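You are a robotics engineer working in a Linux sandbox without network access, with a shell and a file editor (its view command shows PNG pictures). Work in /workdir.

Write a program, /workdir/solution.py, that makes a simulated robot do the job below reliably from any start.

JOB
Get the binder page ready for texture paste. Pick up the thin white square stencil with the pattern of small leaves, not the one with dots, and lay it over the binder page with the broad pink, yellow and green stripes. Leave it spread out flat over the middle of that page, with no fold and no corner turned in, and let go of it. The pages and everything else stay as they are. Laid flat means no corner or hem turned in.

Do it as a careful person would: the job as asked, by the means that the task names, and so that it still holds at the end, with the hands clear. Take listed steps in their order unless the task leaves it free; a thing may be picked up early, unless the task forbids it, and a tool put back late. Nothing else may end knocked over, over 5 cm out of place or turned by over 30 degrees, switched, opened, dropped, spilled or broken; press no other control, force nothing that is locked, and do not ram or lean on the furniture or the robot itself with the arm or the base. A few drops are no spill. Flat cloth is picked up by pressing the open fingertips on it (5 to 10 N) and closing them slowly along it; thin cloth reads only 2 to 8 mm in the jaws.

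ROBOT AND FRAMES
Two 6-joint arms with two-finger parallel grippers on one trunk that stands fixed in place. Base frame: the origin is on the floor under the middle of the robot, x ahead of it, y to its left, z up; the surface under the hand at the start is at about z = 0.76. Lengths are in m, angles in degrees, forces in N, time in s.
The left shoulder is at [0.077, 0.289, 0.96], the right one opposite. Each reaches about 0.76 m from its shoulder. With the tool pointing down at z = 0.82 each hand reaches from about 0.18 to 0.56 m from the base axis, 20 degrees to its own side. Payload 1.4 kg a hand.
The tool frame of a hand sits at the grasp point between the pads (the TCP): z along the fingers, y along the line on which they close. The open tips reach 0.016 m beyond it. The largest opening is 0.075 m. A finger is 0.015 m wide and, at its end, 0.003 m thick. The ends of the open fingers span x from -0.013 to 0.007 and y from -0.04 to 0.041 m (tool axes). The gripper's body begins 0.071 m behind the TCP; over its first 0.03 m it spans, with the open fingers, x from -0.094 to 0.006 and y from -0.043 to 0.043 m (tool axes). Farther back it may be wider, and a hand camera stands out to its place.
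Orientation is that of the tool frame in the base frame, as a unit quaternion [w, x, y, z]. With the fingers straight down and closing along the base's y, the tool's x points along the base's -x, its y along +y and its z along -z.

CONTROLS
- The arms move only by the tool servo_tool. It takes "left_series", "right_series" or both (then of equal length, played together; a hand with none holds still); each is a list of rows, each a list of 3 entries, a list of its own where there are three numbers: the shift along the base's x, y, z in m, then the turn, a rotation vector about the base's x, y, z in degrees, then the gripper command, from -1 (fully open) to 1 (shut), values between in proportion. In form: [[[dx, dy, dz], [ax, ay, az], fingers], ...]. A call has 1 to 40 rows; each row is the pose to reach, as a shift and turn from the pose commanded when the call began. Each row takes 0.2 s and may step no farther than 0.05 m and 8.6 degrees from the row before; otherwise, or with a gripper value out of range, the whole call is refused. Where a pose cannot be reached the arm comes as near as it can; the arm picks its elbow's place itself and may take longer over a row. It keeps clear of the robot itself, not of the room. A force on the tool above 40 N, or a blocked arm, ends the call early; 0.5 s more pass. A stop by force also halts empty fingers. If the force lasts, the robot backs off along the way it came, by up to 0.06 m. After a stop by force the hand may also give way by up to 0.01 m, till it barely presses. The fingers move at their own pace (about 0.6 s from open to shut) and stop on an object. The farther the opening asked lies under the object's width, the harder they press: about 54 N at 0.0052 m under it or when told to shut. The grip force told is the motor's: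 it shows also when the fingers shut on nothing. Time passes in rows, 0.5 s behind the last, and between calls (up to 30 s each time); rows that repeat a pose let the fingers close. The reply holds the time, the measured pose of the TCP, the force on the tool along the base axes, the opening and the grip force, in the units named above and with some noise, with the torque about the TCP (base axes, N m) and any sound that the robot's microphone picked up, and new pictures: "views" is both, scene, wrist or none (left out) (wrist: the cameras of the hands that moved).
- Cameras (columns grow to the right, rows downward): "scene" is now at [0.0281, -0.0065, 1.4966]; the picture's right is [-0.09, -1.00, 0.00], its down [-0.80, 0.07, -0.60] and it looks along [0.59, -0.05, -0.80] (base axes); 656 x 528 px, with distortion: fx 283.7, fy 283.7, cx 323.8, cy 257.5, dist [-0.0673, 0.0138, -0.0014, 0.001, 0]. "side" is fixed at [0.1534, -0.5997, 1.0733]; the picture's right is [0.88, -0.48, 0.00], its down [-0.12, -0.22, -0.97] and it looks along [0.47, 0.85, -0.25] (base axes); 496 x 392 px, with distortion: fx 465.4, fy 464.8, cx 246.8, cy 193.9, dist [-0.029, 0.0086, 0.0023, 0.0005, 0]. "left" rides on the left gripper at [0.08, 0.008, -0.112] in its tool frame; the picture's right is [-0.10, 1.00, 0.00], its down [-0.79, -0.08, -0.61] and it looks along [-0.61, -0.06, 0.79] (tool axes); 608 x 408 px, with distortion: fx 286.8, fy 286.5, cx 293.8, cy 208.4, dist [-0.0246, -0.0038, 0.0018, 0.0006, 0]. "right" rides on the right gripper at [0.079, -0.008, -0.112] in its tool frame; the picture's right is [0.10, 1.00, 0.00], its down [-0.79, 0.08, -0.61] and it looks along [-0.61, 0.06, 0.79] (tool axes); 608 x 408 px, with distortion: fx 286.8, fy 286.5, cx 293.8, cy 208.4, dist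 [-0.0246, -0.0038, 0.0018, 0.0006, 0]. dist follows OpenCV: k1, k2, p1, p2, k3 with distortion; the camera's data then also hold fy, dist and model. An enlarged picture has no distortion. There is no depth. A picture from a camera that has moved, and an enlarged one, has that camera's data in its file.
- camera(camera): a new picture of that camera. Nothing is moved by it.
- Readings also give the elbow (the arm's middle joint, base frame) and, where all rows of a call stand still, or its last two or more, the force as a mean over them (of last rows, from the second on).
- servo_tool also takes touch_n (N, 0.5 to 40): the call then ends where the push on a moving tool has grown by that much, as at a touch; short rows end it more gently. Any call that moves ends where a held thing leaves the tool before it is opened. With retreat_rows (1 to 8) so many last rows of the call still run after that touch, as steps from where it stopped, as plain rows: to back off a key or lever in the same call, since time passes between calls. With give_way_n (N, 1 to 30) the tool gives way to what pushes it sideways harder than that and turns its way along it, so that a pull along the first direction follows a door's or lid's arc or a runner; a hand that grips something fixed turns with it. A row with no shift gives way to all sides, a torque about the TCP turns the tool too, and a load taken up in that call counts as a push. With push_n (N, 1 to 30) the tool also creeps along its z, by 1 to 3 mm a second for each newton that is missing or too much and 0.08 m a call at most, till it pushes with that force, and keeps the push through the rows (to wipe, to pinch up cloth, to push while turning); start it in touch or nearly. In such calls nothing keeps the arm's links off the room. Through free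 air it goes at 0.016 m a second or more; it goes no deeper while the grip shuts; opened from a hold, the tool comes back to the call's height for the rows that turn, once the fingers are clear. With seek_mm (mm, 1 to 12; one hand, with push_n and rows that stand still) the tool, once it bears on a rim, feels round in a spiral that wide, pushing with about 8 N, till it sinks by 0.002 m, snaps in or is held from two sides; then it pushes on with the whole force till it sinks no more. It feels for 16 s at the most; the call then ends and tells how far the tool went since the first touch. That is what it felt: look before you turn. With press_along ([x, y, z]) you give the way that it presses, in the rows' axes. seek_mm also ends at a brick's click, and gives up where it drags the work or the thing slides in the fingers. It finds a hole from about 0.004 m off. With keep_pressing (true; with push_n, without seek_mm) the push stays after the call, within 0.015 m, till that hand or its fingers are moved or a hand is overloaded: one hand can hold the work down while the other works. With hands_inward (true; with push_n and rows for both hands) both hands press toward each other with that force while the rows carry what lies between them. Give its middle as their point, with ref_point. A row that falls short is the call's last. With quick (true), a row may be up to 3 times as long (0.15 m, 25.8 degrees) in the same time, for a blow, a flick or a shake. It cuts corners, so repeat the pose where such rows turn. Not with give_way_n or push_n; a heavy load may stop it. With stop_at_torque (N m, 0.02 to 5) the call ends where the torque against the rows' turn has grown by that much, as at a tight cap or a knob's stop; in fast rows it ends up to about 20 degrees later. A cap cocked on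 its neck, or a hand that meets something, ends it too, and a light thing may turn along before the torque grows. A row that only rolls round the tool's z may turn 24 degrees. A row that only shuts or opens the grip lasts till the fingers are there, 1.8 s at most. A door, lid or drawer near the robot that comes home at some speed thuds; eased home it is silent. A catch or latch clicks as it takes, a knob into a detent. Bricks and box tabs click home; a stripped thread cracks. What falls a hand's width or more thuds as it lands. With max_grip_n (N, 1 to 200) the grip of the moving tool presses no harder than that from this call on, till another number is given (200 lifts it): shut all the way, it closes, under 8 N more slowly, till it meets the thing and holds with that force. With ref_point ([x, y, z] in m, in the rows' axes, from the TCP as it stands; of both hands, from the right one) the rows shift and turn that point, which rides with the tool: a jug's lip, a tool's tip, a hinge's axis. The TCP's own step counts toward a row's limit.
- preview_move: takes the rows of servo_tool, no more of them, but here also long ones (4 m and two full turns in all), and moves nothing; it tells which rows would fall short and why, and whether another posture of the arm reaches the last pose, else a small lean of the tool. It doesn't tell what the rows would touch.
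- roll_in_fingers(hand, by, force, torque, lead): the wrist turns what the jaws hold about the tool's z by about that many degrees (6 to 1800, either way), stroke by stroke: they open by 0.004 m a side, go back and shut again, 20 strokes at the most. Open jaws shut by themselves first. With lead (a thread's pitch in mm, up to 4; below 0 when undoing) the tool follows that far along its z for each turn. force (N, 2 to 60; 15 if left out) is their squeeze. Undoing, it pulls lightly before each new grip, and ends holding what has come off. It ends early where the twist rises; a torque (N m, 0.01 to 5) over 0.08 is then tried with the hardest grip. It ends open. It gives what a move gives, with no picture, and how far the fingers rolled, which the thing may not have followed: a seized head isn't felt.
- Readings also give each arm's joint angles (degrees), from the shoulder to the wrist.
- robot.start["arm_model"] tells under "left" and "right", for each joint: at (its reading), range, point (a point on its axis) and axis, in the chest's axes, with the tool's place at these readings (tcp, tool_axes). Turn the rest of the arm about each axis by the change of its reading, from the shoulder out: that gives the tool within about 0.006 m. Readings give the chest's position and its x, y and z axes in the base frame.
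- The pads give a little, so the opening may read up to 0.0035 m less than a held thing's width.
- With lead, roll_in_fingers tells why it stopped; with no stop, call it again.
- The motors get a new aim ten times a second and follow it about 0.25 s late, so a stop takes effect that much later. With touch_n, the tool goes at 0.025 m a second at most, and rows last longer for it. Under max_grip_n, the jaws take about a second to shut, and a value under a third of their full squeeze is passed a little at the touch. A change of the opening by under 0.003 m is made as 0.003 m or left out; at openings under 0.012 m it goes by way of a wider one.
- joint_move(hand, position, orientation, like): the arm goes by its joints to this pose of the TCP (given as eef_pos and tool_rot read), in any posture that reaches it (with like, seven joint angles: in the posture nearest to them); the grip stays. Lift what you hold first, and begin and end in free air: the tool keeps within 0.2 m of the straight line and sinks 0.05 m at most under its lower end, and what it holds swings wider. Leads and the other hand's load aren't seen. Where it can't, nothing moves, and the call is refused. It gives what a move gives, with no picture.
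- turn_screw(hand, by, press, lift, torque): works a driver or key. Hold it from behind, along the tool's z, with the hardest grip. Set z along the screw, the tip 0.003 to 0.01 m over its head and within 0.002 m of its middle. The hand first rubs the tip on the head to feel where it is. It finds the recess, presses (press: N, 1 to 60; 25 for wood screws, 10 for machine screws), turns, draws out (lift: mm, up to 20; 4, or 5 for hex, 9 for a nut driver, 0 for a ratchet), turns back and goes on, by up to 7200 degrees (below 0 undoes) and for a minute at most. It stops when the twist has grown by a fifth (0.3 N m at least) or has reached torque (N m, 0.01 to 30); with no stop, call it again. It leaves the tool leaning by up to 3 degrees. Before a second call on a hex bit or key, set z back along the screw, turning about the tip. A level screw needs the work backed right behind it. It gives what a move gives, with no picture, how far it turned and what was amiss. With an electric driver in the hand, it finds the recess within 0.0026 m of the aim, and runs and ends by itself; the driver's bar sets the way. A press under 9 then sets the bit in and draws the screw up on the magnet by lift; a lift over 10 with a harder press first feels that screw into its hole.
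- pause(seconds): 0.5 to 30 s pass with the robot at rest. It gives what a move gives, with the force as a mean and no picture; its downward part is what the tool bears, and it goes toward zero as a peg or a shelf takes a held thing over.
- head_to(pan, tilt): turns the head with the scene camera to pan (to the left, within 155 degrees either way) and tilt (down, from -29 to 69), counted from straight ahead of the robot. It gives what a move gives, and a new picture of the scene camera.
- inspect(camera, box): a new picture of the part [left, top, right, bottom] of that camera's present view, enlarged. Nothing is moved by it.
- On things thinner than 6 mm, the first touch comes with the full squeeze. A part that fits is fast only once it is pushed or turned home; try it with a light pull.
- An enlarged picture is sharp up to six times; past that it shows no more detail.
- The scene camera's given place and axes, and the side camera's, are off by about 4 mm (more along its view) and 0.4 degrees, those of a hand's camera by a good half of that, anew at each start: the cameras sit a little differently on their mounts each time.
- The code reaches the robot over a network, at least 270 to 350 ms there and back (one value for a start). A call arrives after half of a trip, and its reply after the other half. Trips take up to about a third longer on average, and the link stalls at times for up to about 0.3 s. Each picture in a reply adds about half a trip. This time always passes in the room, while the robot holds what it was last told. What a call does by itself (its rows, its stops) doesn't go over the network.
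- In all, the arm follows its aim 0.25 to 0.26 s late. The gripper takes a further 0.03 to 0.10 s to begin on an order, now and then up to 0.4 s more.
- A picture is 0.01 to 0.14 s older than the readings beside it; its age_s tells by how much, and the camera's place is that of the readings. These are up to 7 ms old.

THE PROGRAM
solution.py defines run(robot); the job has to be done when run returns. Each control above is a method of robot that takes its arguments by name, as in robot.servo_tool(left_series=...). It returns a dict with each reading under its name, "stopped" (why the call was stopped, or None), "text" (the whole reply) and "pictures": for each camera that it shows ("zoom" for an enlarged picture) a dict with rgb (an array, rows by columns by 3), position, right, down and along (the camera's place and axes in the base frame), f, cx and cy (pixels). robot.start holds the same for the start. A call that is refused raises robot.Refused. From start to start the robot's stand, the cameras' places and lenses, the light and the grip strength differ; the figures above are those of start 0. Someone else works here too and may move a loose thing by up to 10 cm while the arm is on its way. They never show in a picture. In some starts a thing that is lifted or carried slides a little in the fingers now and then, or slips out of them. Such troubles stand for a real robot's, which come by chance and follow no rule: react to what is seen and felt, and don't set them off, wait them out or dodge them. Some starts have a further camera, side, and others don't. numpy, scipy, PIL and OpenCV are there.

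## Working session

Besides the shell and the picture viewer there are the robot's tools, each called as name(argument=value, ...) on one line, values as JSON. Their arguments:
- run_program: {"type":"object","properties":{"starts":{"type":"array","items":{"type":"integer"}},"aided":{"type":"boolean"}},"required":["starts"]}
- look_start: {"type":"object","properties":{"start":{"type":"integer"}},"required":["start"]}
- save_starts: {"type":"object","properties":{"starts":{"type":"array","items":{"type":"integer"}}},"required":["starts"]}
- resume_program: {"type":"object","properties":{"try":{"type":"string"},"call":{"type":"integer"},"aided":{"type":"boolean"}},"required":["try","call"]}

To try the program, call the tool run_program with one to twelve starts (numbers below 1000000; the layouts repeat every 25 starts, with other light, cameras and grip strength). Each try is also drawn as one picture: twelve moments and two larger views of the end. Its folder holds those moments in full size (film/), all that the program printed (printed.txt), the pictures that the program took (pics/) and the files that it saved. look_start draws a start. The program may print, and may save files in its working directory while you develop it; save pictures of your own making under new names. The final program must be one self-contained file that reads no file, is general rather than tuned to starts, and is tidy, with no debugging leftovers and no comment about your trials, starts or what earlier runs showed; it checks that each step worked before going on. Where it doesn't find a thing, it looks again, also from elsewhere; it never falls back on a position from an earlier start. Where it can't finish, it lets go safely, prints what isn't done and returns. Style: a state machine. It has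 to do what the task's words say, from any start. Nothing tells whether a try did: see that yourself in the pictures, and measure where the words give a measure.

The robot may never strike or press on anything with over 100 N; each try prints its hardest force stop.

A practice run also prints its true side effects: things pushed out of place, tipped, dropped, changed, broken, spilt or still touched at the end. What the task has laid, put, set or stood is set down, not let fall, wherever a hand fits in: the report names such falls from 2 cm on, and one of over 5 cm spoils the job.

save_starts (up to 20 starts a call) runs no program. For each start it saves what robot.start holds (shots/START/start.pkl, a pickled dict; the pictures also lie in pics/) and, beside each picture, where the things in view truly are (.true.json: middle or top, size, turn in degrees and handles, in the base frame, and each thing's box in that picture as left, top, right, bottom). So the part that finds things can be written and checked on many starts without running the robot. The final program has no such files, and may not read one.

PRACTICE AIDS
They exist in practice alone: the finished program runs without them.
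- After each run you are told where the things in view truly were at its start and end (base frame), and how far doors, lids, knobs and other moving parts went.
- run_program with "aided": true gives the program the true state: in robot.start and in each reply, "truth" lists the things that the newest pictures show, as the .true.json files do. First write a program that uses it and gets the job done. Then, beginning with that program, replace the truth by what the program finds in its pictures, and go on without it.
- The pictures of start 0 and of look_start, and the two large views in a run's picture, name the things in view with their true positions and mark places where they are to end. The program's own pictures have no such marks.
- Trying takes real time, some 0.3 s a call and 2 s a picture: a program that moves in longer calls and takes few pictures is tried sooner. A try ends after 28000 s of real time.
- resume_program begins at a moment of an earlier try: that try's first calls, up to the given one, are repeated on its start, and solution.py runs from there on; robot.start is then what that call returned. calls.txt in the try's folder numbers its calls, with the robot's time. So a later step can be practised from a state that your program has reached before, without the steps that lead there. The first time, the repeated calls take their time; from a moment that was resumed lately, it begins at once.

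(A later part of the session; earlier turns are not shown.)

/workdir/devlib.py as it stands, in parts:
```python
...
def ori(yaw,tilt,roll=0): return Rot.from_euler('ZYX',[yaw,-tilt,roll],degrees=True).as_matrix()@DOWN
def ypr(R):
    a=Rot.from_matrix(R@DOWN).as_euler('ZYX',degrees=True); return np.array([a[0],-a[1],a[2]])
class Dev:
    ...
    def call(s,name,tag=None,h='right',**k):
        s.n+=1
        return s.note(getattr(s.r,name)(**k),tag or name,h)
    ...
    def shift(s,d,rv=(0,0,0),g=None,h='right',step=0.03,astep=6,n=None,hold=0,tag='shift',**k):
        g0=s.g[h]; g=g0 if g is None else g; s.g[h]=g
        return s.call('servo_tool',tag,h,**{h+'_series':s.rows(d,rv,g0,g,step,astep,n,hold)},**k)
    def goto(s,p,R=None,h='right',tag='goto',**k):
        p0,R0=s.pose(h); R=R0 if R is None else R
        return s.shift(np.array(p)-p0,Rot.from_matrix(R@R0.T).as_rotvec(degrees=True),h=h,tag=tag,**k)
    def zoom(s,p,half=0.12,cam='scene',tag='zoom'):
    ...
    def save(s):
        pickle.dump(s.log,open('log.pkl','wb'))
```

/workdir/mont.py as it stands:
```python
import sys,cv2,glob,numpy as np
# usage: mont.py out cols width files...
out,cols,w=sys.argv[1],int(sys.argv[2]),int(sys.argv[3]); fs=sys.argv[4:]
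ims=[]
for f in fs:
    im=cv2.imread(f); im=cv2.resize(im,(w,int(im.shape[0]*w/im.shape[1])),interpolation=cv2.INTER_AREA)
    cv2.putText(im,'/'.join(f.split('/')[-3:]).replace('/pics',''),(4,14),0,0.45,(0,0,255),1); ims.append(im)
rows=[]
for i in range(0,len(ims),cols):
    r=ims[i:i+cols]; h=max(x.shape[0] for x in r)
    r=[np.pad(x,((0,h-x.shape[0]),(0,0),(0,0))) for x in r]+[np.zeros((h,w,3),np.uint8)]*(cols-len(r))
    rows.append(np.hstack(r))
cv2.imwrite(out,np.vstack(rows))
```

```bash
cd /workdir; d=runs/006_start0; cat > lg.py <<'E'
import sys,re
prev=None
for l in open(sys.argv[1]+'/log.txt'):
    l=l.rstrip()
    if l.strip().startswith('ST'):
        if l==prev: continue
        prev=l
        print('   '+l.strip().replace(', ',',').replace('0.','.')); continue
    l=re.sub(r'M \[[^\]]*\] ','',l); l=re.sub(r' +',' ',l).replace('None','')
    if 'goto' in l and len(sys.argv)<3: continue
    print(l[:150])
E
python3 lg.py $d;  python3 mont.py v/a.png 6 270 $(ls $d/pics/*zoom.png)
```

```text
0 start t 0.0 [ 0.3124 -0.1197 0.9708] [ 0.1 0.6 -0. ] F [-0.8, -0.9, -0.1] w 0.075 0.0 
   ST [.38,-.15,.76] [[.3,-.077,.76],[.307,-.23,.76],[.46,-.223,.76],[.453,-.07,.76]] .76 1.0
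2 head_to t 3.8 [ 0.3125 -0.1197 0.9708] [ 0.1 0.6 -0. ] F [0.1, 0.2, 0.0] w 0.075 0.2 
=== w 0.05
5 touch t 9.3 [ 0.324 -0.1535 0.7833] [ 2.5 19.7 -0.1] F [0.1, 0.2, 1.0] w 0.075 0.1 stopped in row 6 (right hand): the force on the tool changed by a
   ST [.381,-.15,.76] [[.302,-.077,.76],[.307,-.229,.76],[.46,-.224,.76],[.455,-.071,.76]] .76 1.0
6 push t 11.2 [ 0.3302 -0.1496 0.7822] [ 2.2 21.2 0.8] F [-1.1, 0.1, 6.4] w 0.075 0.0 
   ST [.387,-.147,.76] [[.31,-.072,.76],[.313,-.225,.76],[.465,-.222,.76],[.462,-.07,.76]] .76 1.0
7 close t 15.6 [ 0.3329 -0.1456 0.7815] [ 2. 21.8 1.8] F [-2.3, -1.3, 8.7] w 0.0492 0.2 
   ST [.392,-.155,.76] [[.313,-.081,.76],[.317,-.234,.76],[.47,-.23,.76],[.466,-.077,.76]] .76 1.0
9 lift t 18.4 [ 0.3192 -0.1567 0.7951] [ 2.8 18.6 -0.6] F [-0.3, -1.1, -3.1] w 0.0492 0.0 
   ST [.384,-.159,.76] [[.302,-.089,.76],[.314,-.241,.76],[.466,-.229,.76],[.454,-.077,.76]] .76 1.0
10 lift t 21.0 [ 0.3198 -0.1565 0.8651] [ 2.9 18.8 -0.6] F [-0.2, -0.7, -2.1] w 0.0492 0.1 
12 down t 24.2 [ 0.3235 -0.1536 0.7969] [ 2.7 19.7 -0.1] F [0.4, 0.2, 4.0] w 0.0492 0.0 
13 open t 26.6 [ 0.3224 -0.1559 0.7945] [ 2.9 19.5 -0.7] F [0.3, 0.0, 1.4] w 0.075 0.1 
14 up t 29.1 [ 0.3201 -0.1571 0.8605] [ 2.9 18.8 -1. ] F [1.7, -0.6, -1.9] w 0.075 0.1 
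=== w 0.04
18 touch t 34.4 [ 0.3283 -0.1622 0.7832] [ 4.4 20.6 0.1] F [0.7, 0.6, 0.7] w 0.075 0.0 stopped in row 6 (right hand): the force on the tool changed by
   ST [.386,-.159,.76] [[.304,-.088,.76],[.315,-.24,.76],[.467,-.23,.76],[.457,-.078,.76]] .76 1.0
19 push t 36.3 [ 0.3335 -0.1587 0.7821] [ 4.4 21.8 0.8] F [-0.7, 0.0, 6.8] w 0.075 0.1 
   ST [.389,-.161,.76] [[.315,-.083,.76],[.31,-.235,.76],[.462,-.24,.76],[.467,-.088,.76]] .76 1.0
20 close t 40.0 [ 0.3372 -0.1543 0.7813] [ 4.3 22.4 2.1] F [0.4, 0.3, 7.6] w 0.0396 0.0 
   ST [.392,-.175,.76] [[.322,-.093,.76],[.31,-.245,.76],[.462,-.257,.76],[.474,-.105,.76]] .76 1.0
22 lift t 43.0 [ 0.3209 -0.1644 0.7936] [ 4.9 18.9 0. ] F [-2.9, -0.1, -2.0] w 0.0396 0.0 
   ST [.384,-.178,.76] [[.311,-.099,.76],[.305,-.252,.76],[.457,-.258,.76],[.463,-.105,.76]] .76 1.0
23 lift t 45.6 [ 0.3224 -0.164 0.864 ] [ 5. 19. -0.] F [-0.2, 0.6, -2.2] w 0.0396 0.0 
25 down t 48.9 [ 0.3266 -0.1614 0.7978] [ 4.8 20. 0.6] F [0.3, -0.1, 3.5] w 0.0396 0.0 
26 open t 51.5 [ 0.326 -0.1619 0.797 ] [ 4.8 19.8 0.4] F [-0.2, -0.1, 1.4] w 0.0745 0.0 
27 up t 54.0 [ 0.3209 -0.1645 0.8598] [ 5. 19. -0.] F [-0.7, 0.0, -3.0] w 0.0745 0.2 
=== w 0.03
31 touch t 59.4 [ 0.3286 -0.1753 0.7831] [-2.2 20.1 0. ] F [1.7, -0.5, 0.1] w 0.0745 0.0 stopped in row 6 (right hand): the force on the tool changed 
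   ST [.386,-.178,.76] [[.314,-.098,.76],[.305,-.25,.76],[.457,-.259,.76],[.466,-.107,.76]] .76 1.0
32 push t 61.3 [ 0.3352 -0.1726 0.7821] [-2.6 21.7 1. ] F [-1.3, -0.5, 7.3] w 0.0745 0.0 
   ST [.391,-.178,.76] [[.324,-.093,.76],[.306,-.245,.76],[.457,-.263,.76],[.476,-.112,.76]] .76 1.0
33 close t 66.0 [ 0.3411 -0.1687 0.7811] [-3.4 22.8 2.2] F [0.1, -0.6, 8.4] w 0.0278 1.2 
   ST [.399,-.194,.76] [[.327,-.114,.76],[.319,-.266,.76],[.471,-.274,.76],[.479,-.122,.76]] .76 1.0
   ST [.399,-.194,.76] [[.327,-.114,.76],[.319,-.266,.76],[.472,-.274,.76],[.479,-.122,.76]] .76 1.0
35 lift t 69.0 [ 0.3232 -0.1789 0.7939] [-2.4 19.1 -0.3] F [1.8, 1.1, -3.5] w 0.0311 0.0 
   ST [.388,-.199,.76] [[.316,-.119,.76],[.308,-.272,.76],[.46,-.279,.76],[.468,-.127,.76]] .76 1.0
36 lift t 71.5 [ 0.324 -0.179 0.8655] [-2.3 19.1 -0.3] F [-3.8, -1.5, -1.6] w 0.0311 0.0 
38 down t 74.9 [ 0.3278 -0.1759 0.7977] [-2.4 19.9 0.2] F [1.2, -0.1, 1.9] w 0.0311 0.0 
39 open t 77.2 [ 0.3276 -0.1765 0.7959] [-2.7 20. 0. ] F [-1.0, -1.0, 1.3] w 0.075 0.1 
40 up t 79.7 [ 0.324 -0.1784 0.8583] [-2.4 19.1 -0.8] F [-0.3, 0.7, -1.9] w 0.075 0.1 
=== w 0.022
44 touch t 85.1 [ 0.3312 -0.1967 0.7831] [-2.2 20.1 0.2] F [0.0, 1.2, 1.7] w 0.075 0.0 stopped in row 6 (right hand): the force on the tool changed by
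   ST [.388,-.201,.76] [[.32,-.118,.76],[.305,-.269,.76],[.457,-.284,.76],[.471,-.132,.76]] .76 1.0
45 push t 87.0 [ 0.3363 -0.194 0.7817] [-2.7 21.3 1.2] F [-2.0, -0.3, 6.3] w 0.075 0.1 
   ST [.394,-.197,.76] [[.325,-.114,.76],[.312,-.266,.76],[.464,-.28,.76],[.477,-.128,.76]] .76 1.0
46 close t 96.9 [ 0.3448 -0.1901 0.7809] [-3. 22.9 2. ] F [-0.8, 0.3, 6.9] w 0.0216 0.1 
   ST [.402,-.22,.76] [[.333,-.137,.76],[.319,-.289,.76],[.471,-.303,.76],[.485,-.151,.76]] .76 1.0
48 lift t 99.8 [ 0.3251 -0.1987 0.7933] [-2.4 18.8 -0.1] F [-1.0, -0.1, -5.0] w 0.0216 0.1 
   ST [.388,-.222,.76] [[.312,-.145,.76],[.312,-.298,.76],[.465,-.298,.76],[.465,-.145,.76]] .76 1.0
49 lift t 102.3 [ 0.326 -0.1983 0.864 ] [-2.3 18.8 0. ] F [-0.9, 0.6, -2.7] w 0.0216 0.1 
51 down t 105.5 [ 0.3304 -0.196 0.7969] [-2.4 19.7 0.4] F [0.1, 0.0, 2.5] w 0.0216 0.1 
52 open t 107.8 [ 0.3294 -0.197 0.7945] [-2.5 19.8 0.2] F [0.8, 0.2, 0.8] w 0.0747 0.1 
53 up t 110.3 [ 0.3264 -0.1993 0.8599] [-2.4 19. -0.1] F [1.6, 0.1, -2.6] w 0.0747 0.0 
=== w 0.014
57 touch t 115.6 [ 0.3342 -0.2198 0.7826] [-0.4 20.8 0.4] F [-0.2, 1.2, 0.7] w 0.0747 0.0 stopped in row 7 (right hand): the force on the tool changed
   ST [.391,-.221,.76] [[.317,-.143,.76],[.313,-.295,.76],[.465,-.3,.76],[.469,-.147,.76]] .76 1.0
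58 push t 117.5 [ 0.3399 -0.2177 0.7818] [-0.5 22.1 0.9] F [-1.3, -0.4, 6.4] w 0.0745 0.0 
   ST [.396,-.222,.76] [[.325,-.14,.76],[.314,-.292,.76],[.466,-.304,.76],[.478,-.151,.76]] .76 1.0
59 close t 122.1 [ 0.3482 -0.2146 0.7812] [-0.9 23.8 1.8] F [-0.9, 0.8, 7.3] w 0.0122 3.6 
   ST [.403,-.233,.767] [[.326,-.168,.76],[.324,-.299,.76],[.475,-.311,.77],[.479,-.159,.767]] .78 .96
   ST [.403,-.233,.767] [[.326,-.168,.76],[.323,-.299,.761],[.475,-.311,.77],[.479,-.16,.766]] .78 .96
61 lift t 124.9 [ 0.3301 -0.2207 0.7955] [-0.1 19.9 0.1] F [-1.2, 0.1, -3.7] w 0.0129 2.1 
   ST [.383,-.24,.772] [[.308,-.177,.76],[.304,-.304,.76],[.455,-.317,.765],[.46,-.167,.772]] .789 .95
62 lift t 127.4 [ 0.3303 -0.2205 0.8653] [-0.2 19.9 0.3] F [-0.5, -0.2, -3.8] w 0.0126 1.6 
   ST [.382,-.235,.827] [[.307,-.186,.812],[.302,-.289,.797],[.454,-.302,.792],[.455,-.161,.827]] .857 .85
64 down t 130.7 [ 0.3364 -0.2189 0.7972] [-0.5 21. 0.5] F [0.0, -0.1, 2.9] w 0.0129 2.1 
   ST [.389,-.239,.769] [[.314,-.176,.76],[.307,-.3,.76],[.459,-.319,.76],[.466,-.168,.76]] .789 .96
65 open t 132.8 [ 0.3358 -0.2195 0.7961] [-0.3 20.8 0.5] F [-0.2, -0.6, 0.7] w 0.0747 0.1 
   ST [.392,-.243,.767] [[.319,-.167,.764],[.311,-.311,.765],[.463,-.323,.76],[.471,-.171,.76]] .784 1.0
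66 up t 135.3 [ 0.3294 -0.2203 0.859 ] [-0.3 19.9 0.2] F [0.0, 0.3, -4.9] w 0.0747 0.0 
```

View /workdir/v/a.png

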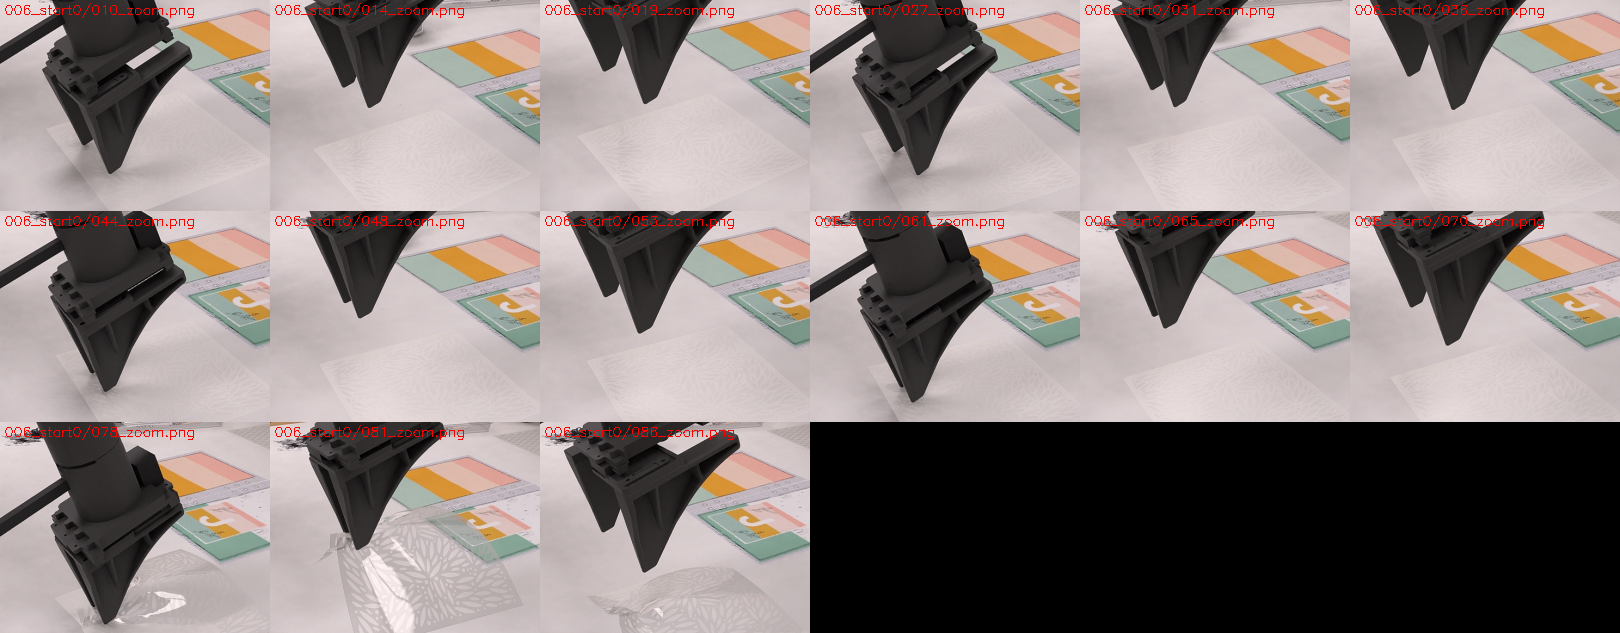

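```bash
cd /workdir; cat > vis.py <<'E'
import numpy as np, cv2
from scipy.spatial.transform import Rotation as Rot
from scipy.optimize import least_squares
TABLE=0.76
class View:
    def __init__(s,p):
        s.rgb=p['rgb']; s.pos=np.array(p['position'],float)
        s.R=Rot.from_matrix(np.array([p['right'],p['down'],p['along']],float).T).as_matrix()
        s.K=np.array([[p['f'],0,p['cx']],[0,p.get('fy',p['f']),p['cy']],[0,0,1.]])
        s.dist=np.array(p.get('dist',np.zeros(5)),float)
    def moved(s,pos,R):
        v=View.__new__(View); v.__dict__.update(s.__dict__); v.pos=pos; v.R=R; return v
    def project(s,P):
        c=(np.asarray(P,float)-s.pos)@s.R; z=np.maximum(c[...,2],1e-3)
        x,y=np.clip(c[...,0]/z,-1.8,1.8),np.clip(c[...,1]/z,-1.8,1.8)
        k1,k2,p1,p2,k3=s.dist; r=x*x+y*y; k=1+r*(k1+r*(k2+r*k3))
        xd=x*k+2*p1*x*y+p2*(r+2*x*x); yd=y*k+p1*(r+2*y*y)+2*p2*x*y
        return np.stack([s.K[0,0]*xd+s.K[0,2],s.K[1,1]*yd+s.K[1,2]],-1)
    def rays(s,uv):
        n=cv2.undistortPoints(np.asarray(uv,float).reshape(-1,1,2),s.K,s.dist).reshape(-1,2)
        return np.c_[n,np.ones(len(n))]@s.R.T
    def on_plane(s,uv,z=TABLE):
        d=s.rays(uv); return s.pos+d*((z-s.pos[2])/d[:,2])[:,None]
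class Grid:
    """rows run along -x, columns along -y"""
    def __init__(s,c,hx,hy,res,yaw=0.):
        s.c=np.array(c[:2],float); s.res=res; s.h=2*int(hx/res)+1; s.w=2*int(hy/res)+1
        a=np.radians(yaw); s.ex=np.array([np.cos(a),np.sin(a)]); s.ey=np.array([-np.sin(a),np.cos(a)])
    def world(s,u,v,z=TABLE):
        u=np.asarray(u,float); v=np.asarray(v,float)
        xy=s.c-((v-s.h//2)*s.res)[...,None]*s.ex-((u-s.w//2)*s.res)[...,None]*s.ey
        return np.concatenate([xy,np.full(u.shape+(1,),z)],-1)
    def pixel(s,P):
        d=np.asarray(P)[...,:2]-s.c
        return np.stack([s.w//2-d@s.ey/s.res,s.h//2-d@s.ex/s.res],-1)
    def warp(s,view,img=None,z=TABLE):
        img=view.rgb if img is None else img
        uv=view.project(s.world(*np.meshgrid(np.arange(s.w),np.arange(s.h)),z)).astype(np.float32)
        H,W=img.shape[:2]
        ok=(uv[...,0]>1)&(uv[...,0]<W-2)&(uv[...,1]>1)&(uv[...,1]<H-2)
        return cv2.remap(img,uv[...,0],uv[...,1],cv2.INTER_LINEAR,borderMode=cv2.BORDER_REPLICATE),ok
def blur(a,s): return cv2.GaussianBlur(a,(0,0),s)
def gray(rgb): return rgb.astype(np.float32).mean(2)
def detail(g,ok,fine=0.8,coarse=4.):
    m=ok.astype(np.float32); l=np.log(g+5)*m
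    d=(blur(l,fine)/(blur(m,fine)+1e-4)-blur(l,coarse)/(blur(m,coarse)+1e-4))*m
    return d/np.sqrt(blur(d*d,2*coarse)/(blur(m,2*coarse)+1e-4)+0.004**2)
def top_detail(grid,view,fine=0.8,coarse=4.):
    g=gray(view.rgb)
    dark=cv2.dilate((blur(g,1.)<0.42*np.percentile(g,80)).astype(np.uint8),np.ones((7,7),np.uint8))
    t,ok=grid.warp(view,g); ok&=grid.warp(view,dark.astype(np.float32))[0]<0.5
    return detail(t,ok,fine,coarse),ok
def match_patches(a,oka,b,okb,half,reach,step,least=0.45):
    """places in a and where they show in b"""
    out=[]; H,W=a.shape; m=half+reach
    bp=cv2.copyMakeBorder(b,reach,reach,reach,reach,cv2.BORDER_CONSTANT,value=0)
    for v in range(half,H-half,step):
        for u in range(half,W-half,step):
            sl=np.s_[v-half:v+half+1,u-half:u+half+1]
            if oka[sl].mean()<0.95 or not okb[v,u] or a[sl].std()<0.55: continue
            r=cv2.matchTemplate(bp[v-half:v+half+2*reach+1,u-half:u+half+2*reach+1],a[sl],cv2.TM_CCOEFF_NORMED)
            _,best,_,(i,j)=cv2.minMaxLoc(r)
            if best<least or min(i,j)<2 or max(i,j)>2*reach-2: continue
            q=r[j-1:j+2,i-1:i+2]
            Hs=-np.array([[q[1,0]-2*q[1,1]+q[1,2],(q[0,0]+q[2,2]-q[0,2]-q[2,0])/4],[0,q[0,1]-2*q[1,1]+q[2,1]]]); Hs[1,0]=Hs[0,1]
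            ev=np.linalg.eigvalsh(Hs)
            if ev[0]<0.12*ev[1]: continue
            o=np.linalg.solve(Hs,[(q[1,2]-q[1,0])/2,(q[2,1]-q[0,1])/2])
            out.append([u,v,u+i-reach+o[0],v+j-reach+o[1],best])
    return np.array(out).reshape(-1,5)
def register(view,grid,ref,okref,dbg=False):
    """true pose of a hand camera from the table's map"""
    v=view; n=0; rms=9
    for half,reach,step,tol in ((12,34,12,3.),(12,10,10,1.5),(10,5,8,1.)):
        b,okb=top_detail(grid,v)
        m=match_patches(ref,okref,b,okb,half,reach,step)
        if len(m)<8: return None,len(m),rms
        _,inl=cv2.findHomography(m[:,:2],m[:,2:4],cv2.RANSAC,tol)
        if inl is None or inl.sum()<8: return None,0,rms
        k=m[inl.ravel()>0]
        P=grid.world(k[:,0],k[:,1]); uv=v.project(grid.world(k[:,2],k[:,3]))
        def pose(x): return view.moved(view.pos+x[:3],Rot.from_rotvec(x[3:]).as_matrix()@view.R)
        def f(x): return np.r_[(pose(x).project(P)-uv).ravel(),x[:3]/0.03,x[3:]/0.15]
        x0=np.r_[v.pos-view.pos,Rot.from_matrix(v.R@view.R.T).as_rotvec()]
        r=least_squares(f,x0,loss='soft_l1',f_scale=0.7,x_scale=[.01]*3+[.03]*3)
        v=pose(r.x); n=len(k); rms=np.sqrt(np.mean(r.fun[:-6]**2))
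        if dbg: print('   ',len(m),n,rms,r.x)
    return v,n,rms
E
cat > t1.py <<'E'
from vis import *; from devlib import *; import json,time
def load(f):
    p=json.load(open(f+'.json')); p['rgb']=cv2.imread(f+'.png')[...,::-1].copy(); return View(p)
if __name__=='__main__':
    G=Grid([0.50,-0.07],0.24,0.2,0.001)
    ref=np.zeros((G.h,G.w),np.float32); ok=np.zeros(ref.shape,bool)
    for i in (3,4,5):
        d,o=top_detail(G,load(f'runs/003_start0/pics/00{i}_zoom')); o2=cv2.erode(o.astype(np.uint8),np.ones((7,7)))>0; ref[o2]=d[o2]; ok|=o2
    log=pickle.load(open('runs/004_start0/log.pkl','rb')); ims=[ref]
    for tag,r in log[:7]:
        if 'right' in (r.get('pictures') or {}):
            v=View(r['pictures']['right']); t=time.time()
            w,n,rms=register(v,G,ref,ok,0)
            q=r['right_tool_rot']; R=Rot.from_quat([*q[1:],q[0]]).as_matrix(); p=np.array(r['right_eef_pos'])
            if w is None: print(tag,'fail',n); continue
            dR=w.R@v.R.T; pt=w.pos+dR@(p-v.pos)
            print(tag,n,'%.2f'%rms,p,pt-p,ypr(R).round(1),ypr(dR@R).round(1),'%.2fs'%(time.time()-t))
            ims.append(top_detail(G,w)[0])
    cv2.imwrite('v/a.png',np.clip(np.hstack(ims[:4])*50+128,0,255))
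E
python3 t1.py
```

```text
start 710 0.11 [ 0.3124 -0.1197  0.9708] [ 0.0025 -0.0124 -0.0009] [ 0.1  0.6 -0. ] [ 0.8 -0.8 -2.7] 0.91s
goto 655 0.17 [ 0.3236 -0.1516  0.8588] [ 0.0015 -0.0142 -0.0045] [ 2.8 24.3  0.2] [ 4.3 22.3 -2.6] 0.84s
goto 483 0.19 [ 0.3275 -0.1514  0.8048] [ 0.0016 -0.0144 -0.0042] [ 2.8 26.1  0.8] [ 4.4 24.2 -2.1] 0.77s
touch 251 0.33 [ 0.3292 -0.1495  0.7841] [-0.     -0.0168 -0.0048] [ 3.  26.5  1. ] [ 6.  24.7 -2. ] 0.79s
push 250 0.26 [ 0.3393 -0.1446  0.7827] [-0.0093 -0.0221 -0.0045] [ 2.3 28.1  2.1] [ 8.  26.3 -0.8] 0.74s[ WARN:0@5.034] global loadsave.cpp:1063 imwrite_ Unsupported depth image for selected encoder is fallbacked to CV_8U.
```

View /workdir/v/a.png

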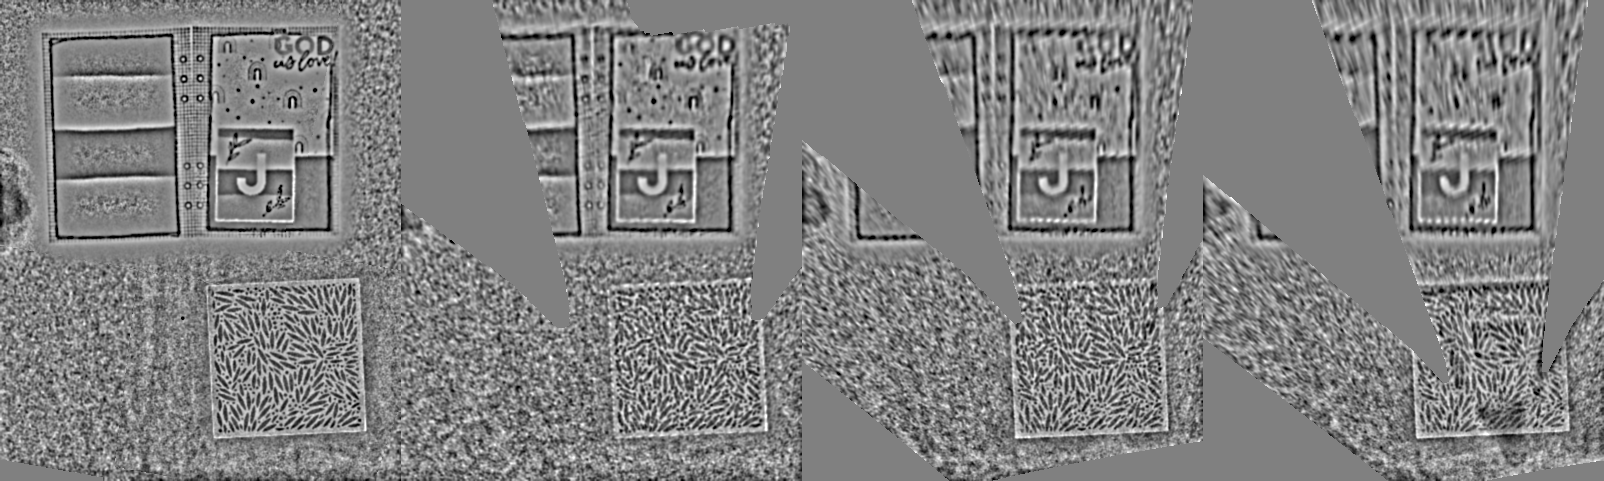

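```bash
cd /workdir; cat > devlib2.py <<'E'
def gw(w): return 1-2*w/0.075
class Dev2(Dev):
    def survey(s):
        s.shift([-0.05,0.22,0.03],h='left',tag='goto'); s.shift([-0.03,-0.25,0.03],tag='goto')
        s.call('head_to',pan=-10,tilt=55)
        s.map()
    def map(s):
        c=np.array(s.truth['leaf stencil']['centre']); pg=np.array(s.truth['spot of the striped binder page']['top'])
        s.G=Grid((c+pg)/2,0.24,0.24,0.001); G=s.G
        s.ref=np.zeros((G.h,G.w),np.float32); s.ok=np.zeros(s.ref.shape,bool)
        for p,h in (((c+pg)/2,0.25),(c,0.11)):
            d,o=top_detail(G,View(s.zoom(p,h)['pictures']['zoom'])); o2=cv2.erode(o.astype(np.uint8),np.ones((7,7)))>0; s.ref[o2]=d[o2]; s.ok|=o2
        s.fix={}
    def locate(s,r,h='right'):
        v=View(r['pictures'][h]); p,R=s.pose(h)
        w,n,rms=register(v,s.G,s.ref,s.ok)
        if w is None: s.p('   no fix',n); return None
        dR=w.R@v.R.T; pt=w.pos+dR@(p-v.pos); s.fix[h]=(pt-p,dR)
        s.p('   true',n,'%.2f'%rms,pt,ypr(dR@R).round(1)); return pt,dR@R
    def tgoto(s,p,R,h='right',**k):
        dp,dR=s.fix.get(h,(np.zeros(3),np.eye(3)))
        return s.goto(np.array(p)-dp,dR.T@R,h=h,**k)
E
cat > mk.sh <<'E'
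#!/bin/bash
cat devlib.py vis.py devlib2.py $1 > solution.py
E
cat > e4.py <<'E'
def run(robot):
    D=Dev2(robot); D.survey()
    for w in (0.066,0.056,0.046,0.036,0.028):
        st=D.truth['leaf stencil']; c=np.array(st['centre']); oc=np.array(st['own_corners'])
        e=(oc[0]+oc[1])/2; yaw=np.degrees(np.arctan2(*(c-e)[1::-1])); R=ori(yaw,20)
        g=e+(c-e)*0.15; g[2]=0.76
        D.p('=== w',w)
        if not D.fix:
            D.locate(D.tgoto(g+[0,0,0.09],R,views='wrist'))
            D.locate(D.tgoto(g+[0,0,0.06],R,views='wrist'))
        D.tgoto(g+[0,0,0.05],R)
        D.tgoto(g+[0,0,0.035],R)
        D.shift([0,0,-0.04],step=0.004,touch_n=4,tag='touch')
        D.shift([0,0,0],n=5,push_n=5,press_along=[0,0,-1],tag='push')
        D.shift([0,0,0],g=gw(w),n=8,push_n=5,press_along=[0,0,-1],tag='close',views='wrist')
        D.zoom(c,0.1,'side')
        if w<0.04:
            D.shift([0,0,0.03],step=0.005,tag='lift')
            D.shift([0,0,0.06],step=0.01,tag='lift')
            D.zoom(c+[0,0,0.05],0.1,'side')
            D.goto([*D.pose()[0][:2],0.79],step=0.01,tag='down')
            D.shift([0,0,0],g=-1,n=6,tag='open')
        else:
            D.shift([0,0,0],g=-1,n=6,tag='open')
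        D.shift([0,0,0.08],step=0.01,tag='up')
        D.zoom(c,0.1,'side')
    D.save()
E
./mk.sh e4.py
```

```text
(no output)
```

run_program(starts=[0], aided=true)

```text
start 0: the program ran to its end; ended at 123 s after 60 calls; force stops 0; side effects: none; picture: runs/007_start0/film.png
truly, at the start (base frame, m): leaf stencil middle [0.38, -0.15, 0.76], its own corners [[0.3, -0.077, 0.76], [0.307, -0.23, 0.76], [0.46, -0.223, 0.76], [0.453, -0.07, 0.76]], 100% lying open; spot of the striped binder page top [0.602, 0.016, 0.76], turned -90.0 degrees; jar lid middle [0.535, 0.173, 0.809], turned -78.0 degrees; texture paste jar middle [0.535, 0.173, 0.786], turned -78.0 degrees; heart print wing cutout middle [0.45, 0.281, 0.761], its own corners [[0.435, 0.302, 0.76], [0.426, 0.27, 0.761], [0.463, 0.247, 0.765], [0.477, 0.307, 0.76]], 100% lying open; tall verse card middle [0.32, -0.35, 0.76], its own corners [[0.263, -0.332, 0.76], [0.288, -0.4, 0.76], [0.377, -0.368, 0.76], [0.352, -0.3, 0.76]], 100% lying open; small lace butterfly middle [0.465, 0.29, 0.762], its own corners [[0.441, 0.31, 0.761], [0.441, 0.27, 0.762], [0.486, 0.261, 0.763], [0.491, 0.314, 0.761]], 100% lying open; seven-leaf sprig cutout middle [0.459, 0.308, 0.762], its own corners [[0.432, 0.326, 0.763], [0.441, 0.299, 0.762], [0.477, 0.291, 0.762], [0.486, 0.313, 0.762]], 100% lying open; long rose cutout middle [0.484, 0.298, 0.761], its own corners [[0.443, 0.326, 0.761], [0.471, 0.281, 0.761], [0.53, 0.276, 0.761], [0.466, 0.331, 0.761]], 100% lying open; thin-veined lace butterfly middle [0.493, 0.302, 0.762], its own corners [[0.473, 0.322, 0.763], [0.473, 0.286, 0.763], [0.513, 0.273, 0.762], [0.504, 0.335, 0.762]], 100% lying open; spotted lace butterfly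 middle [0.496, 0.302, 0.763], its own corners [[0.474, 0.322, 0.763], [0.474, 0.282, 0.763], [0.515, 0.264, 0.763], [0.515, 0.34, 0.763]], 100% lying open; narrow heart print cutout middle [0.502, 0.3, 0.76], its own corners [[0.478, 0.321, 0.76], [0.491, 0.273, 0.76], [0.504, 0.273, 0.76], [0.54, 0.312, 0.76]], 100% lying open; word strip middle [0.557, 0.251, 0.762], its own corners [[0.51, 0.274, 0.761], [0.601, 0.221, 0.76], [0.605, 0.228, 0.76], [0.514, 0.281, 0.761]], 100% lying open; paste spatula middle [0.541, -0.322, 0.769], turned 6.0 degrees; long-winged lace butterfly middle [0.514, 0.313, 0.761], its own corners [[0.491, 0.33, 0.761], [0.496, 0.29, 0.762], [0.538, 0.29, 0.761], [0.529, 0.343, 0.762]], 100% lying open; rainbow binder page middle [0.605, -0.129, 0.761], its own corners [[0.5, -0.056, 0.761], [0.5, -0.202, 0.761], [0.71, -0.202, 0.761], [0.71, -0.057, 0.761]], 100% lying open
truly, at the end (base frame, m): leaf stencil middle [0.397, -0.13, 0.763], its own corners [[0.315, -0.063, 0.775], [0.328, -0.21, 0.776], [0.479, -0.2, 0.763], [0.466, -0.048, 0.761]], 100% lying open; spot of the striped binder page top [0.602, 0.016, 0.76], turned -90.0 degrees; tall verse card middle [0.32, -0.35, 0.76], its own corners [[0.263, -0.332, 0.76], [0.288, -0.4, 0.76], [0.377, -0.368, 0.76], [0.352, -0.3, 0.76]], 100% lying open; paste spatula middle [0.541, -0.322, 0.769], turned 6.0 degrees; rainbow binder page middle [0.605, -0.129, 0.761], its own corners [[0.5, -0.056, 0.761], [0.5, -0.202, 0.761], [0.71, -0.202, 0.761], [0.71, -0.057, 0.761]], 100% lying open; heart print wing cutout middle [0.45, 0.281, 0.761], its own corners [[0.435, 0.302, 0.76], [0.426, 0.27, 0.761], [0.463, 0.247, 0.765], [0.477, 0.307, 0.76]], 100% lying open; seven-leaf sprig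 cutout middle [0.459, 0.308, 0.762], its own corners [[0.432, 0.326, 0.763], [0.441, 0.299, 0.762], [0.477, 0.291, 0.762], [0.486, 0.313, 0.762]], 100% lying open; ink blending tool middle [0.47, -0.4, 0.797], turned -90.0 degrees; small lace butterfly middle [0.465, 0.29, 0.762], its own corners [[0.441, 0.31, 0.761], [0.441, 0.27, 0.762], [0.486, 0.261, 0.763], [0.491, 0.314, 0.761]], 100% lying open; long rose cutout middle [0.484, 0.298, 0.761], its own corners [[0.443, 0.326, 0.761], [0.471, 0.281, 0.761], [0.53, 0.276, 0.761], [0.466, 0.331, 0.761]], 100% lying open; thin-veined lace butterfly middle [0.493, 0.302, 0.762], its own corners [[0.473, 0.322, 0.763], [0.473, 0.286, 0.763], [0.513, 0.273, 0.762], [0.504, 0.335, 0.762]], 100% lying open; striped binder page middle [0.602, 0.016, 0.761], its own corners [[0.495, 0.087, 0.761], [0.5, -0.061, 0.762], [0.709, -0.054, 0.761], [0.704, 0.094, 0.761]], 100% lying open; spotted lace butterfly middle [0.496, 0.302, 0.763], its own corners [[0.474, 0.322, 0.763], [0.474, 0.282, 0.763], [0.515, 0.264, 0.763], [0.515, 0.34, 0.763]], 100% lying open; narrow heart print cutout middle [0.502, 0.3, 0.76], its own corners [[0.478, 0.321, 0.76], [0.491, 0.273, 0.76], [0.504, 0.273, 0.76], [0.54, 0.312, 0.76]], 100% lying open; long-winged lace butterfly middle [0.514, 0.313, 0.761], its own corners [[0.491, 0.33, 0.761], [0.496, 0.29, 0.762], [0.538, 0.29, 0.761], [0.529, 0.343, 0.762]], 100% lying open; kraft card middle [0.5, 0.46, 0.761], its own corners [[0.452, 0.501, 0.761], [0.447, 0.426, 0.761], [0.548, 0.418, 0.761], [0.554, 0.494, 0.761]], 100% lying open
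```

```bash
cd /workdir; d=runs/007_start0; python3 lg.py $d | sed 's/stopped in row.*/STOP/';  python3 mont.py v/a.png 4 400 $(ls $d/pics/*zoom.png | tail -12)
```

```text
0 start t 0.0 [ 0.3124 -0.1197 0.9708] [ 0.1 0.6 -0. ] F [-0.8, -0.9, -0.1] w 0.075 0.0 
   ST [.38,-.15,.76] [[.3,-.077,.76],[.307,-.23,.76],[.46,-.223,.76],[.453,-.07,.76]] .76 1.0
3 head_to t 6.5 [ 0.2814 -0.37 0.9995] [ 0. 0.6 -0.3] F [-2.1, 1.3, -1.7] w 0.075 0.0 
=== w 0.066
 true 633 0.17 [ 0.3193 -0.1675 0.8521] [ 4. 18.4 -1.9]
 true 552 0.19 [ 0.3161 -0.1534 0.8198] [ 2.6 20.2 -0.1]
10 touch t 18.6 [ 0.3139 -0.1363 0.7824] [ 1.2 21.9 2.7] F [1.0, 1.2, 0.4] w 0.075 0.1 STOP
   ST [.381,-.149,.76] [[.301,-.077,.76],[.309,-.23,.76],[.462,-.221,.76],[.453,-.069,.76]] .76 1.0
11 push t 20.4 [ 0.3172 -0.1343 0.7817] [ 1.1 22.8 3. ] F [-0.2, -1.0, 7.1] w 0.075 0.2 
   ST [.385,-.148,.76] [[.305,-.075,.76],[.312,-.228,.76],[.465,-.221,.76],[.458,-.068,.76]] .76 1.0
12 close t 28.3 [ 0.3218 -0.1333 0.7818] [ 0.8 24.2 3.3] F [-1.1, -0.6, 8.8] w 0.0662 0.1 
   ST [.391,-.143,.76] [[.311,-.07,.76],[.317,-.222,.76],[.47,-.216,.76],[.464,-.064,.76]] .76 1.0
14 open t 31.2 [ 0.3228 -0.133 0.7821] [ 0.7 24.4 3.4] F [-1.7, -0.6, 7.6] w 0.075 0.1 
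   ST [.391,-.146,.76] [[.311,-.074,.76],[.319,-.226,.76],[.471,-.218,.76],[.463,-.066,.76]] .76 1.0
15 up t 33.7 [ 0.3092 -0.1397 0.8475] [ 1.2 21.3 2.1] F [-0.6, 0.0, -2.2] w 0.075 0.1 
   ST [.385,-.148,.76] [[.303,-.078,.76],[.315,-.23,.76],[.467,-.218,.76],[.455,-.066,.76]] .76 1.0
=== w 0.056
19 touch t 38.8 [ 0.3177 -0.1364 0.7827] [ 3.5 22. 2.9] F [1.5, 1.7, 0.2] w 0.075 0.0 STOP
   ST [.386,-.148,.76] [[.304,-.078,.76],[.316,-.23,.76],[.468,-.218,.76],[.456,-.066,.76]] .76 1.0
20 push t 40.6 [ 0.3211 -0.1358 0.782 ] [ 3.3 22.8 3.2] F [-1.7, -0.5, 8.5] w 0.075 0.1 
   ST [.39,-.147,.76] [[.309,-.076,.76],[.319,-.229,.76],[.471,-.218,.76],[.461,-.066,.76]] .76 1.0
21 close t 48.2 [ 0.324 -0.1361 0.7813] [ 3.2 23.5 3. ] F [-3.1, -2.0, 9.2] w 0.0566 0.8 
   ST [.392,-.14,.762] [[.311,-.07,.76],[.321,-.22,.76],[.473,-.211,.76],[.463,-.059,.76]] .768 1.0
23 open t 51.1 [ 0.3264 -0.1339 0.7821] [ 3.3 23.9 3.4] F [-1.7, -1.3, 7.3] w 0.075 0.1 
   ST [.396,-.145,.76] [[.315,-.075,.76],[.325,-.227,.76],[.477,-.216,.76],[.467,-.064,.76]] .76 1.0
24 up t 53.5 [ 0.313 -0.1413 0.8461] [ 3.6 20.8 2.4] F [0.0, 0.5, -1.9] w 0.075 0.1 
   ST [.389,-.148,.76] [[.305,-.08,.76],[.32,-.231,.76],[.472,-.217,.76],[.457,-.065,.76]] .76 1.0
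=== w 0.046
28 touch t 58.6 [ 0.3206 -0.1372 0.7826] [ 4.5 22. 2.6] F [-1.1, -0.5, 0.9] w 0.075 0.0 STOP
   ST [.39,-.147,.76] [[.306,-.08,.76],[.322,-.231,.76],[.474,-.215,.76],[.458,-.063,.76]] .76 1.0
29 push t 60.5 [ 0.3244 -0.1356 0.782 ] [ 4.4 22.9 3. ] F [-1.8, 1.3, 6.8] w 0.075 0.0 
   ST [.394,-.146,.76] [[.31,-.078,.76],[.326,-.23,.76],[.478,-.213,.76],[.462,-.062,.76]] .76 1.0
30 close t 64.6 [ 0.33 -0.136 0.7817] [ 4.5 24. 3. ] F [-1.5, -1.1, 8.0] w 0.0446 1.4 
   ST [.399,-.134,.763] [[.315,-.068,.76],[.329,-.215,.76],[.482,-.203,.76],[.467,-.051,.76]] .77 1.0
32 open t 68.0 [ 0.3324 -0.1337 0.7821] [ 4.3 24.5 3.5] F [-1.8, -1.1, 8.5] w 0.075 0.1 
   ST [.403,-.144,.76] [[.32,-.076,.76],[.335,-.228,.76],[.487,-.212,.76],[.471,-.061,.76]] .76 1.0
33 up t 70.6 [ 0.3172 -0.141 0.8448] [ 4.9 20.7 2. ] F [1.4, 0.4, -2.6] w 0.075 0.1 
   ST [.394,-.149,.76] [[.31,-.082,.76],[.328,-.233,.76],[.479,-.215,.76],[.461,-.064,.76]] .76 1.0
=== w 0.036
37 touch t 75.6 [ 0.328 -0.1407 0.7824] [ 5. 22.1 2.9] F [-1.5, -0.8, 1.0] w 0.075 0.2 STOP
   ST [.395,-.148,.76] [[.31,-.082,.76],[.33,-.233,.76],[.481,-.214,.76],[.461,-.062,.76]] .76 1.0
38 push t 77.5 [ 0.331 -0.14 0.782] [ 5. 22.9 3. ] F [-2.1, -0.9, 7.6] w 0.075 0.0 
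   ST [.398,-.146,.76] [[.311,-.082,.76],[.333,-.232,.76],[.484,-.21,.76],[.462,-.06,.76]] .76 1.0
39 close t 82.1 [ 0.3385 -0.1381 0.782 ] [ 4.7 24.6 3.2] F [-1.2, 0.6, 9.0] w 0.0359 0.5 
   ST [.407,-.13,.76] [[.326,-.059,.76],[.336,-.211,.76],[.489,-.201,.76],[.478,-.049,.76]] .76 1.0
41 lift t 84.9 [ 0.3234 -0.1454 0.7949] [ 5.3 21. 2. ] F [-0.7, -0.2, -2.8] w 0.0359 0.1 
   ST [.396,-.135,.76] [[.313,-.065,.76],[.326,-.217,.76],[.478,-.204,.76],[.465,-.052,.76]] .76 1.0
42 lift t 87.0 [ 0.3247 -0.1449 0.8537] [ 5.1 20.9 2.1] F [-0.2, -0.4, -2.9] w 0.0359 0.0 
44 down t 90.0 [ 0.3279 -0.1424 0.7984] [ 4.8 21.9 2.6] F [0.3, 1.3, 2.7] w 0.0359 0.1 
45 open t 92.3 [ 0.327 -0.1421 0.7971] [ 4.9 21.8 3. ] F [1.0, 0.7, 0.0] w 0.0747 0.0 
46 up t 95.0 [ 0.3241 -0.1445 0.8707] [ 5.1 20.8 2.4] F [-0.4, -1.4, -3.1] w 0.0747 0.1 
=== w 0.028
50 touch t 100.3 [ 0.3285 -0.124 0.7827] [ 3.3 22. 2.7] F [-0.9, 0.2, 0.1] w 0.0747 0.1 STOP
   ST [.397,-.134,.76] [[.314,-.066,.76],[.328,-.217,.76],[.48,-.203,.76],[.466,-.051,.76]] .76 1.0
51 push t 102.2 [ 0.3323 -0.1224 0.782 ] [ 3. 23.1 3. ] F [-1.2, -0.4, 7.2] w 0.0747 0.1 
   ST [.401,-.133,.76] [[.319,-.064,.76],[.332,-.216,.76],[.484,-.202,.76],[.47,-.05,.76]] .76 1.0
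52 close t 105.1 [ 0.3371 -0.1195 0.7819] [ 2.6 24.1 3.7] F [-2.2, -2.1, 8.9] w 0.0283 1.3 
   ST [.402,-.127,.771] [[.319,-.081,.76],[.328,-.188,.76],[.48,-.195,.76],[.468,-.047,.76]] .792 .89
   ST [.402,-.127,.771] [[.319,-.08,.76],[.328,-.188,.76],[.481,-.195,.76],[.468,-.047,.76]] .792 .89
54 lift t 108.0 [ 0.3243 -0.1279 0.7952] [ 3.3 21. 1.8] F [0.7, 0.3, -3.4] w 0.0281 0.2 
   ST [.389,-.134,.779] [[.306,-.092,.76],[.316,-.194,.76],[.469,-.197,.765],[.454,-.057,.765]] .802 .85
55 lift t 110.1 [ 0.3238 -0.1277 0.8546] [ 3.3 20.8 1.8] F [-0.4, -2.6, -3.2] w 0.0281 0.6 
   ST [.385,-.133,.816] [[.301,-.111,.805],[.306,-.173,.798],[.455,-.19,.772],[.442,-.06,.78]] .864 .69
57 down t 113.0 [ 0.3289 -0.1244 0.7986] [ 2.9 21.9 2.6] F [0.3, 0.9, 3.7] w 0.0281 1.0 
   ST [.394,-.13,.779] [[.311,-.091,.76],[.32,-.188,.76],[.473,-.193,.76],[.458,-.053,.76]] .804 .84
58 open t 120.2 [ 0.3282 -0.1241 0.7969] [ 3. 21.8 3. ] F [0.1, 1.3, 1.3] w 0.075 0.0 
   ST [.397,-.13,.763] [[.315,-.063,.775],[.328,-.21,.776],[.479,-.2,.763],[.466,-.048,.761]] .776 1.0
59 up t 122.6 [ 0.3238 -0.1269 0.8703] [ 3.3 20.9 2.4] F [-1.2, -0.3, -2.9] w 0.075 0.0 
```

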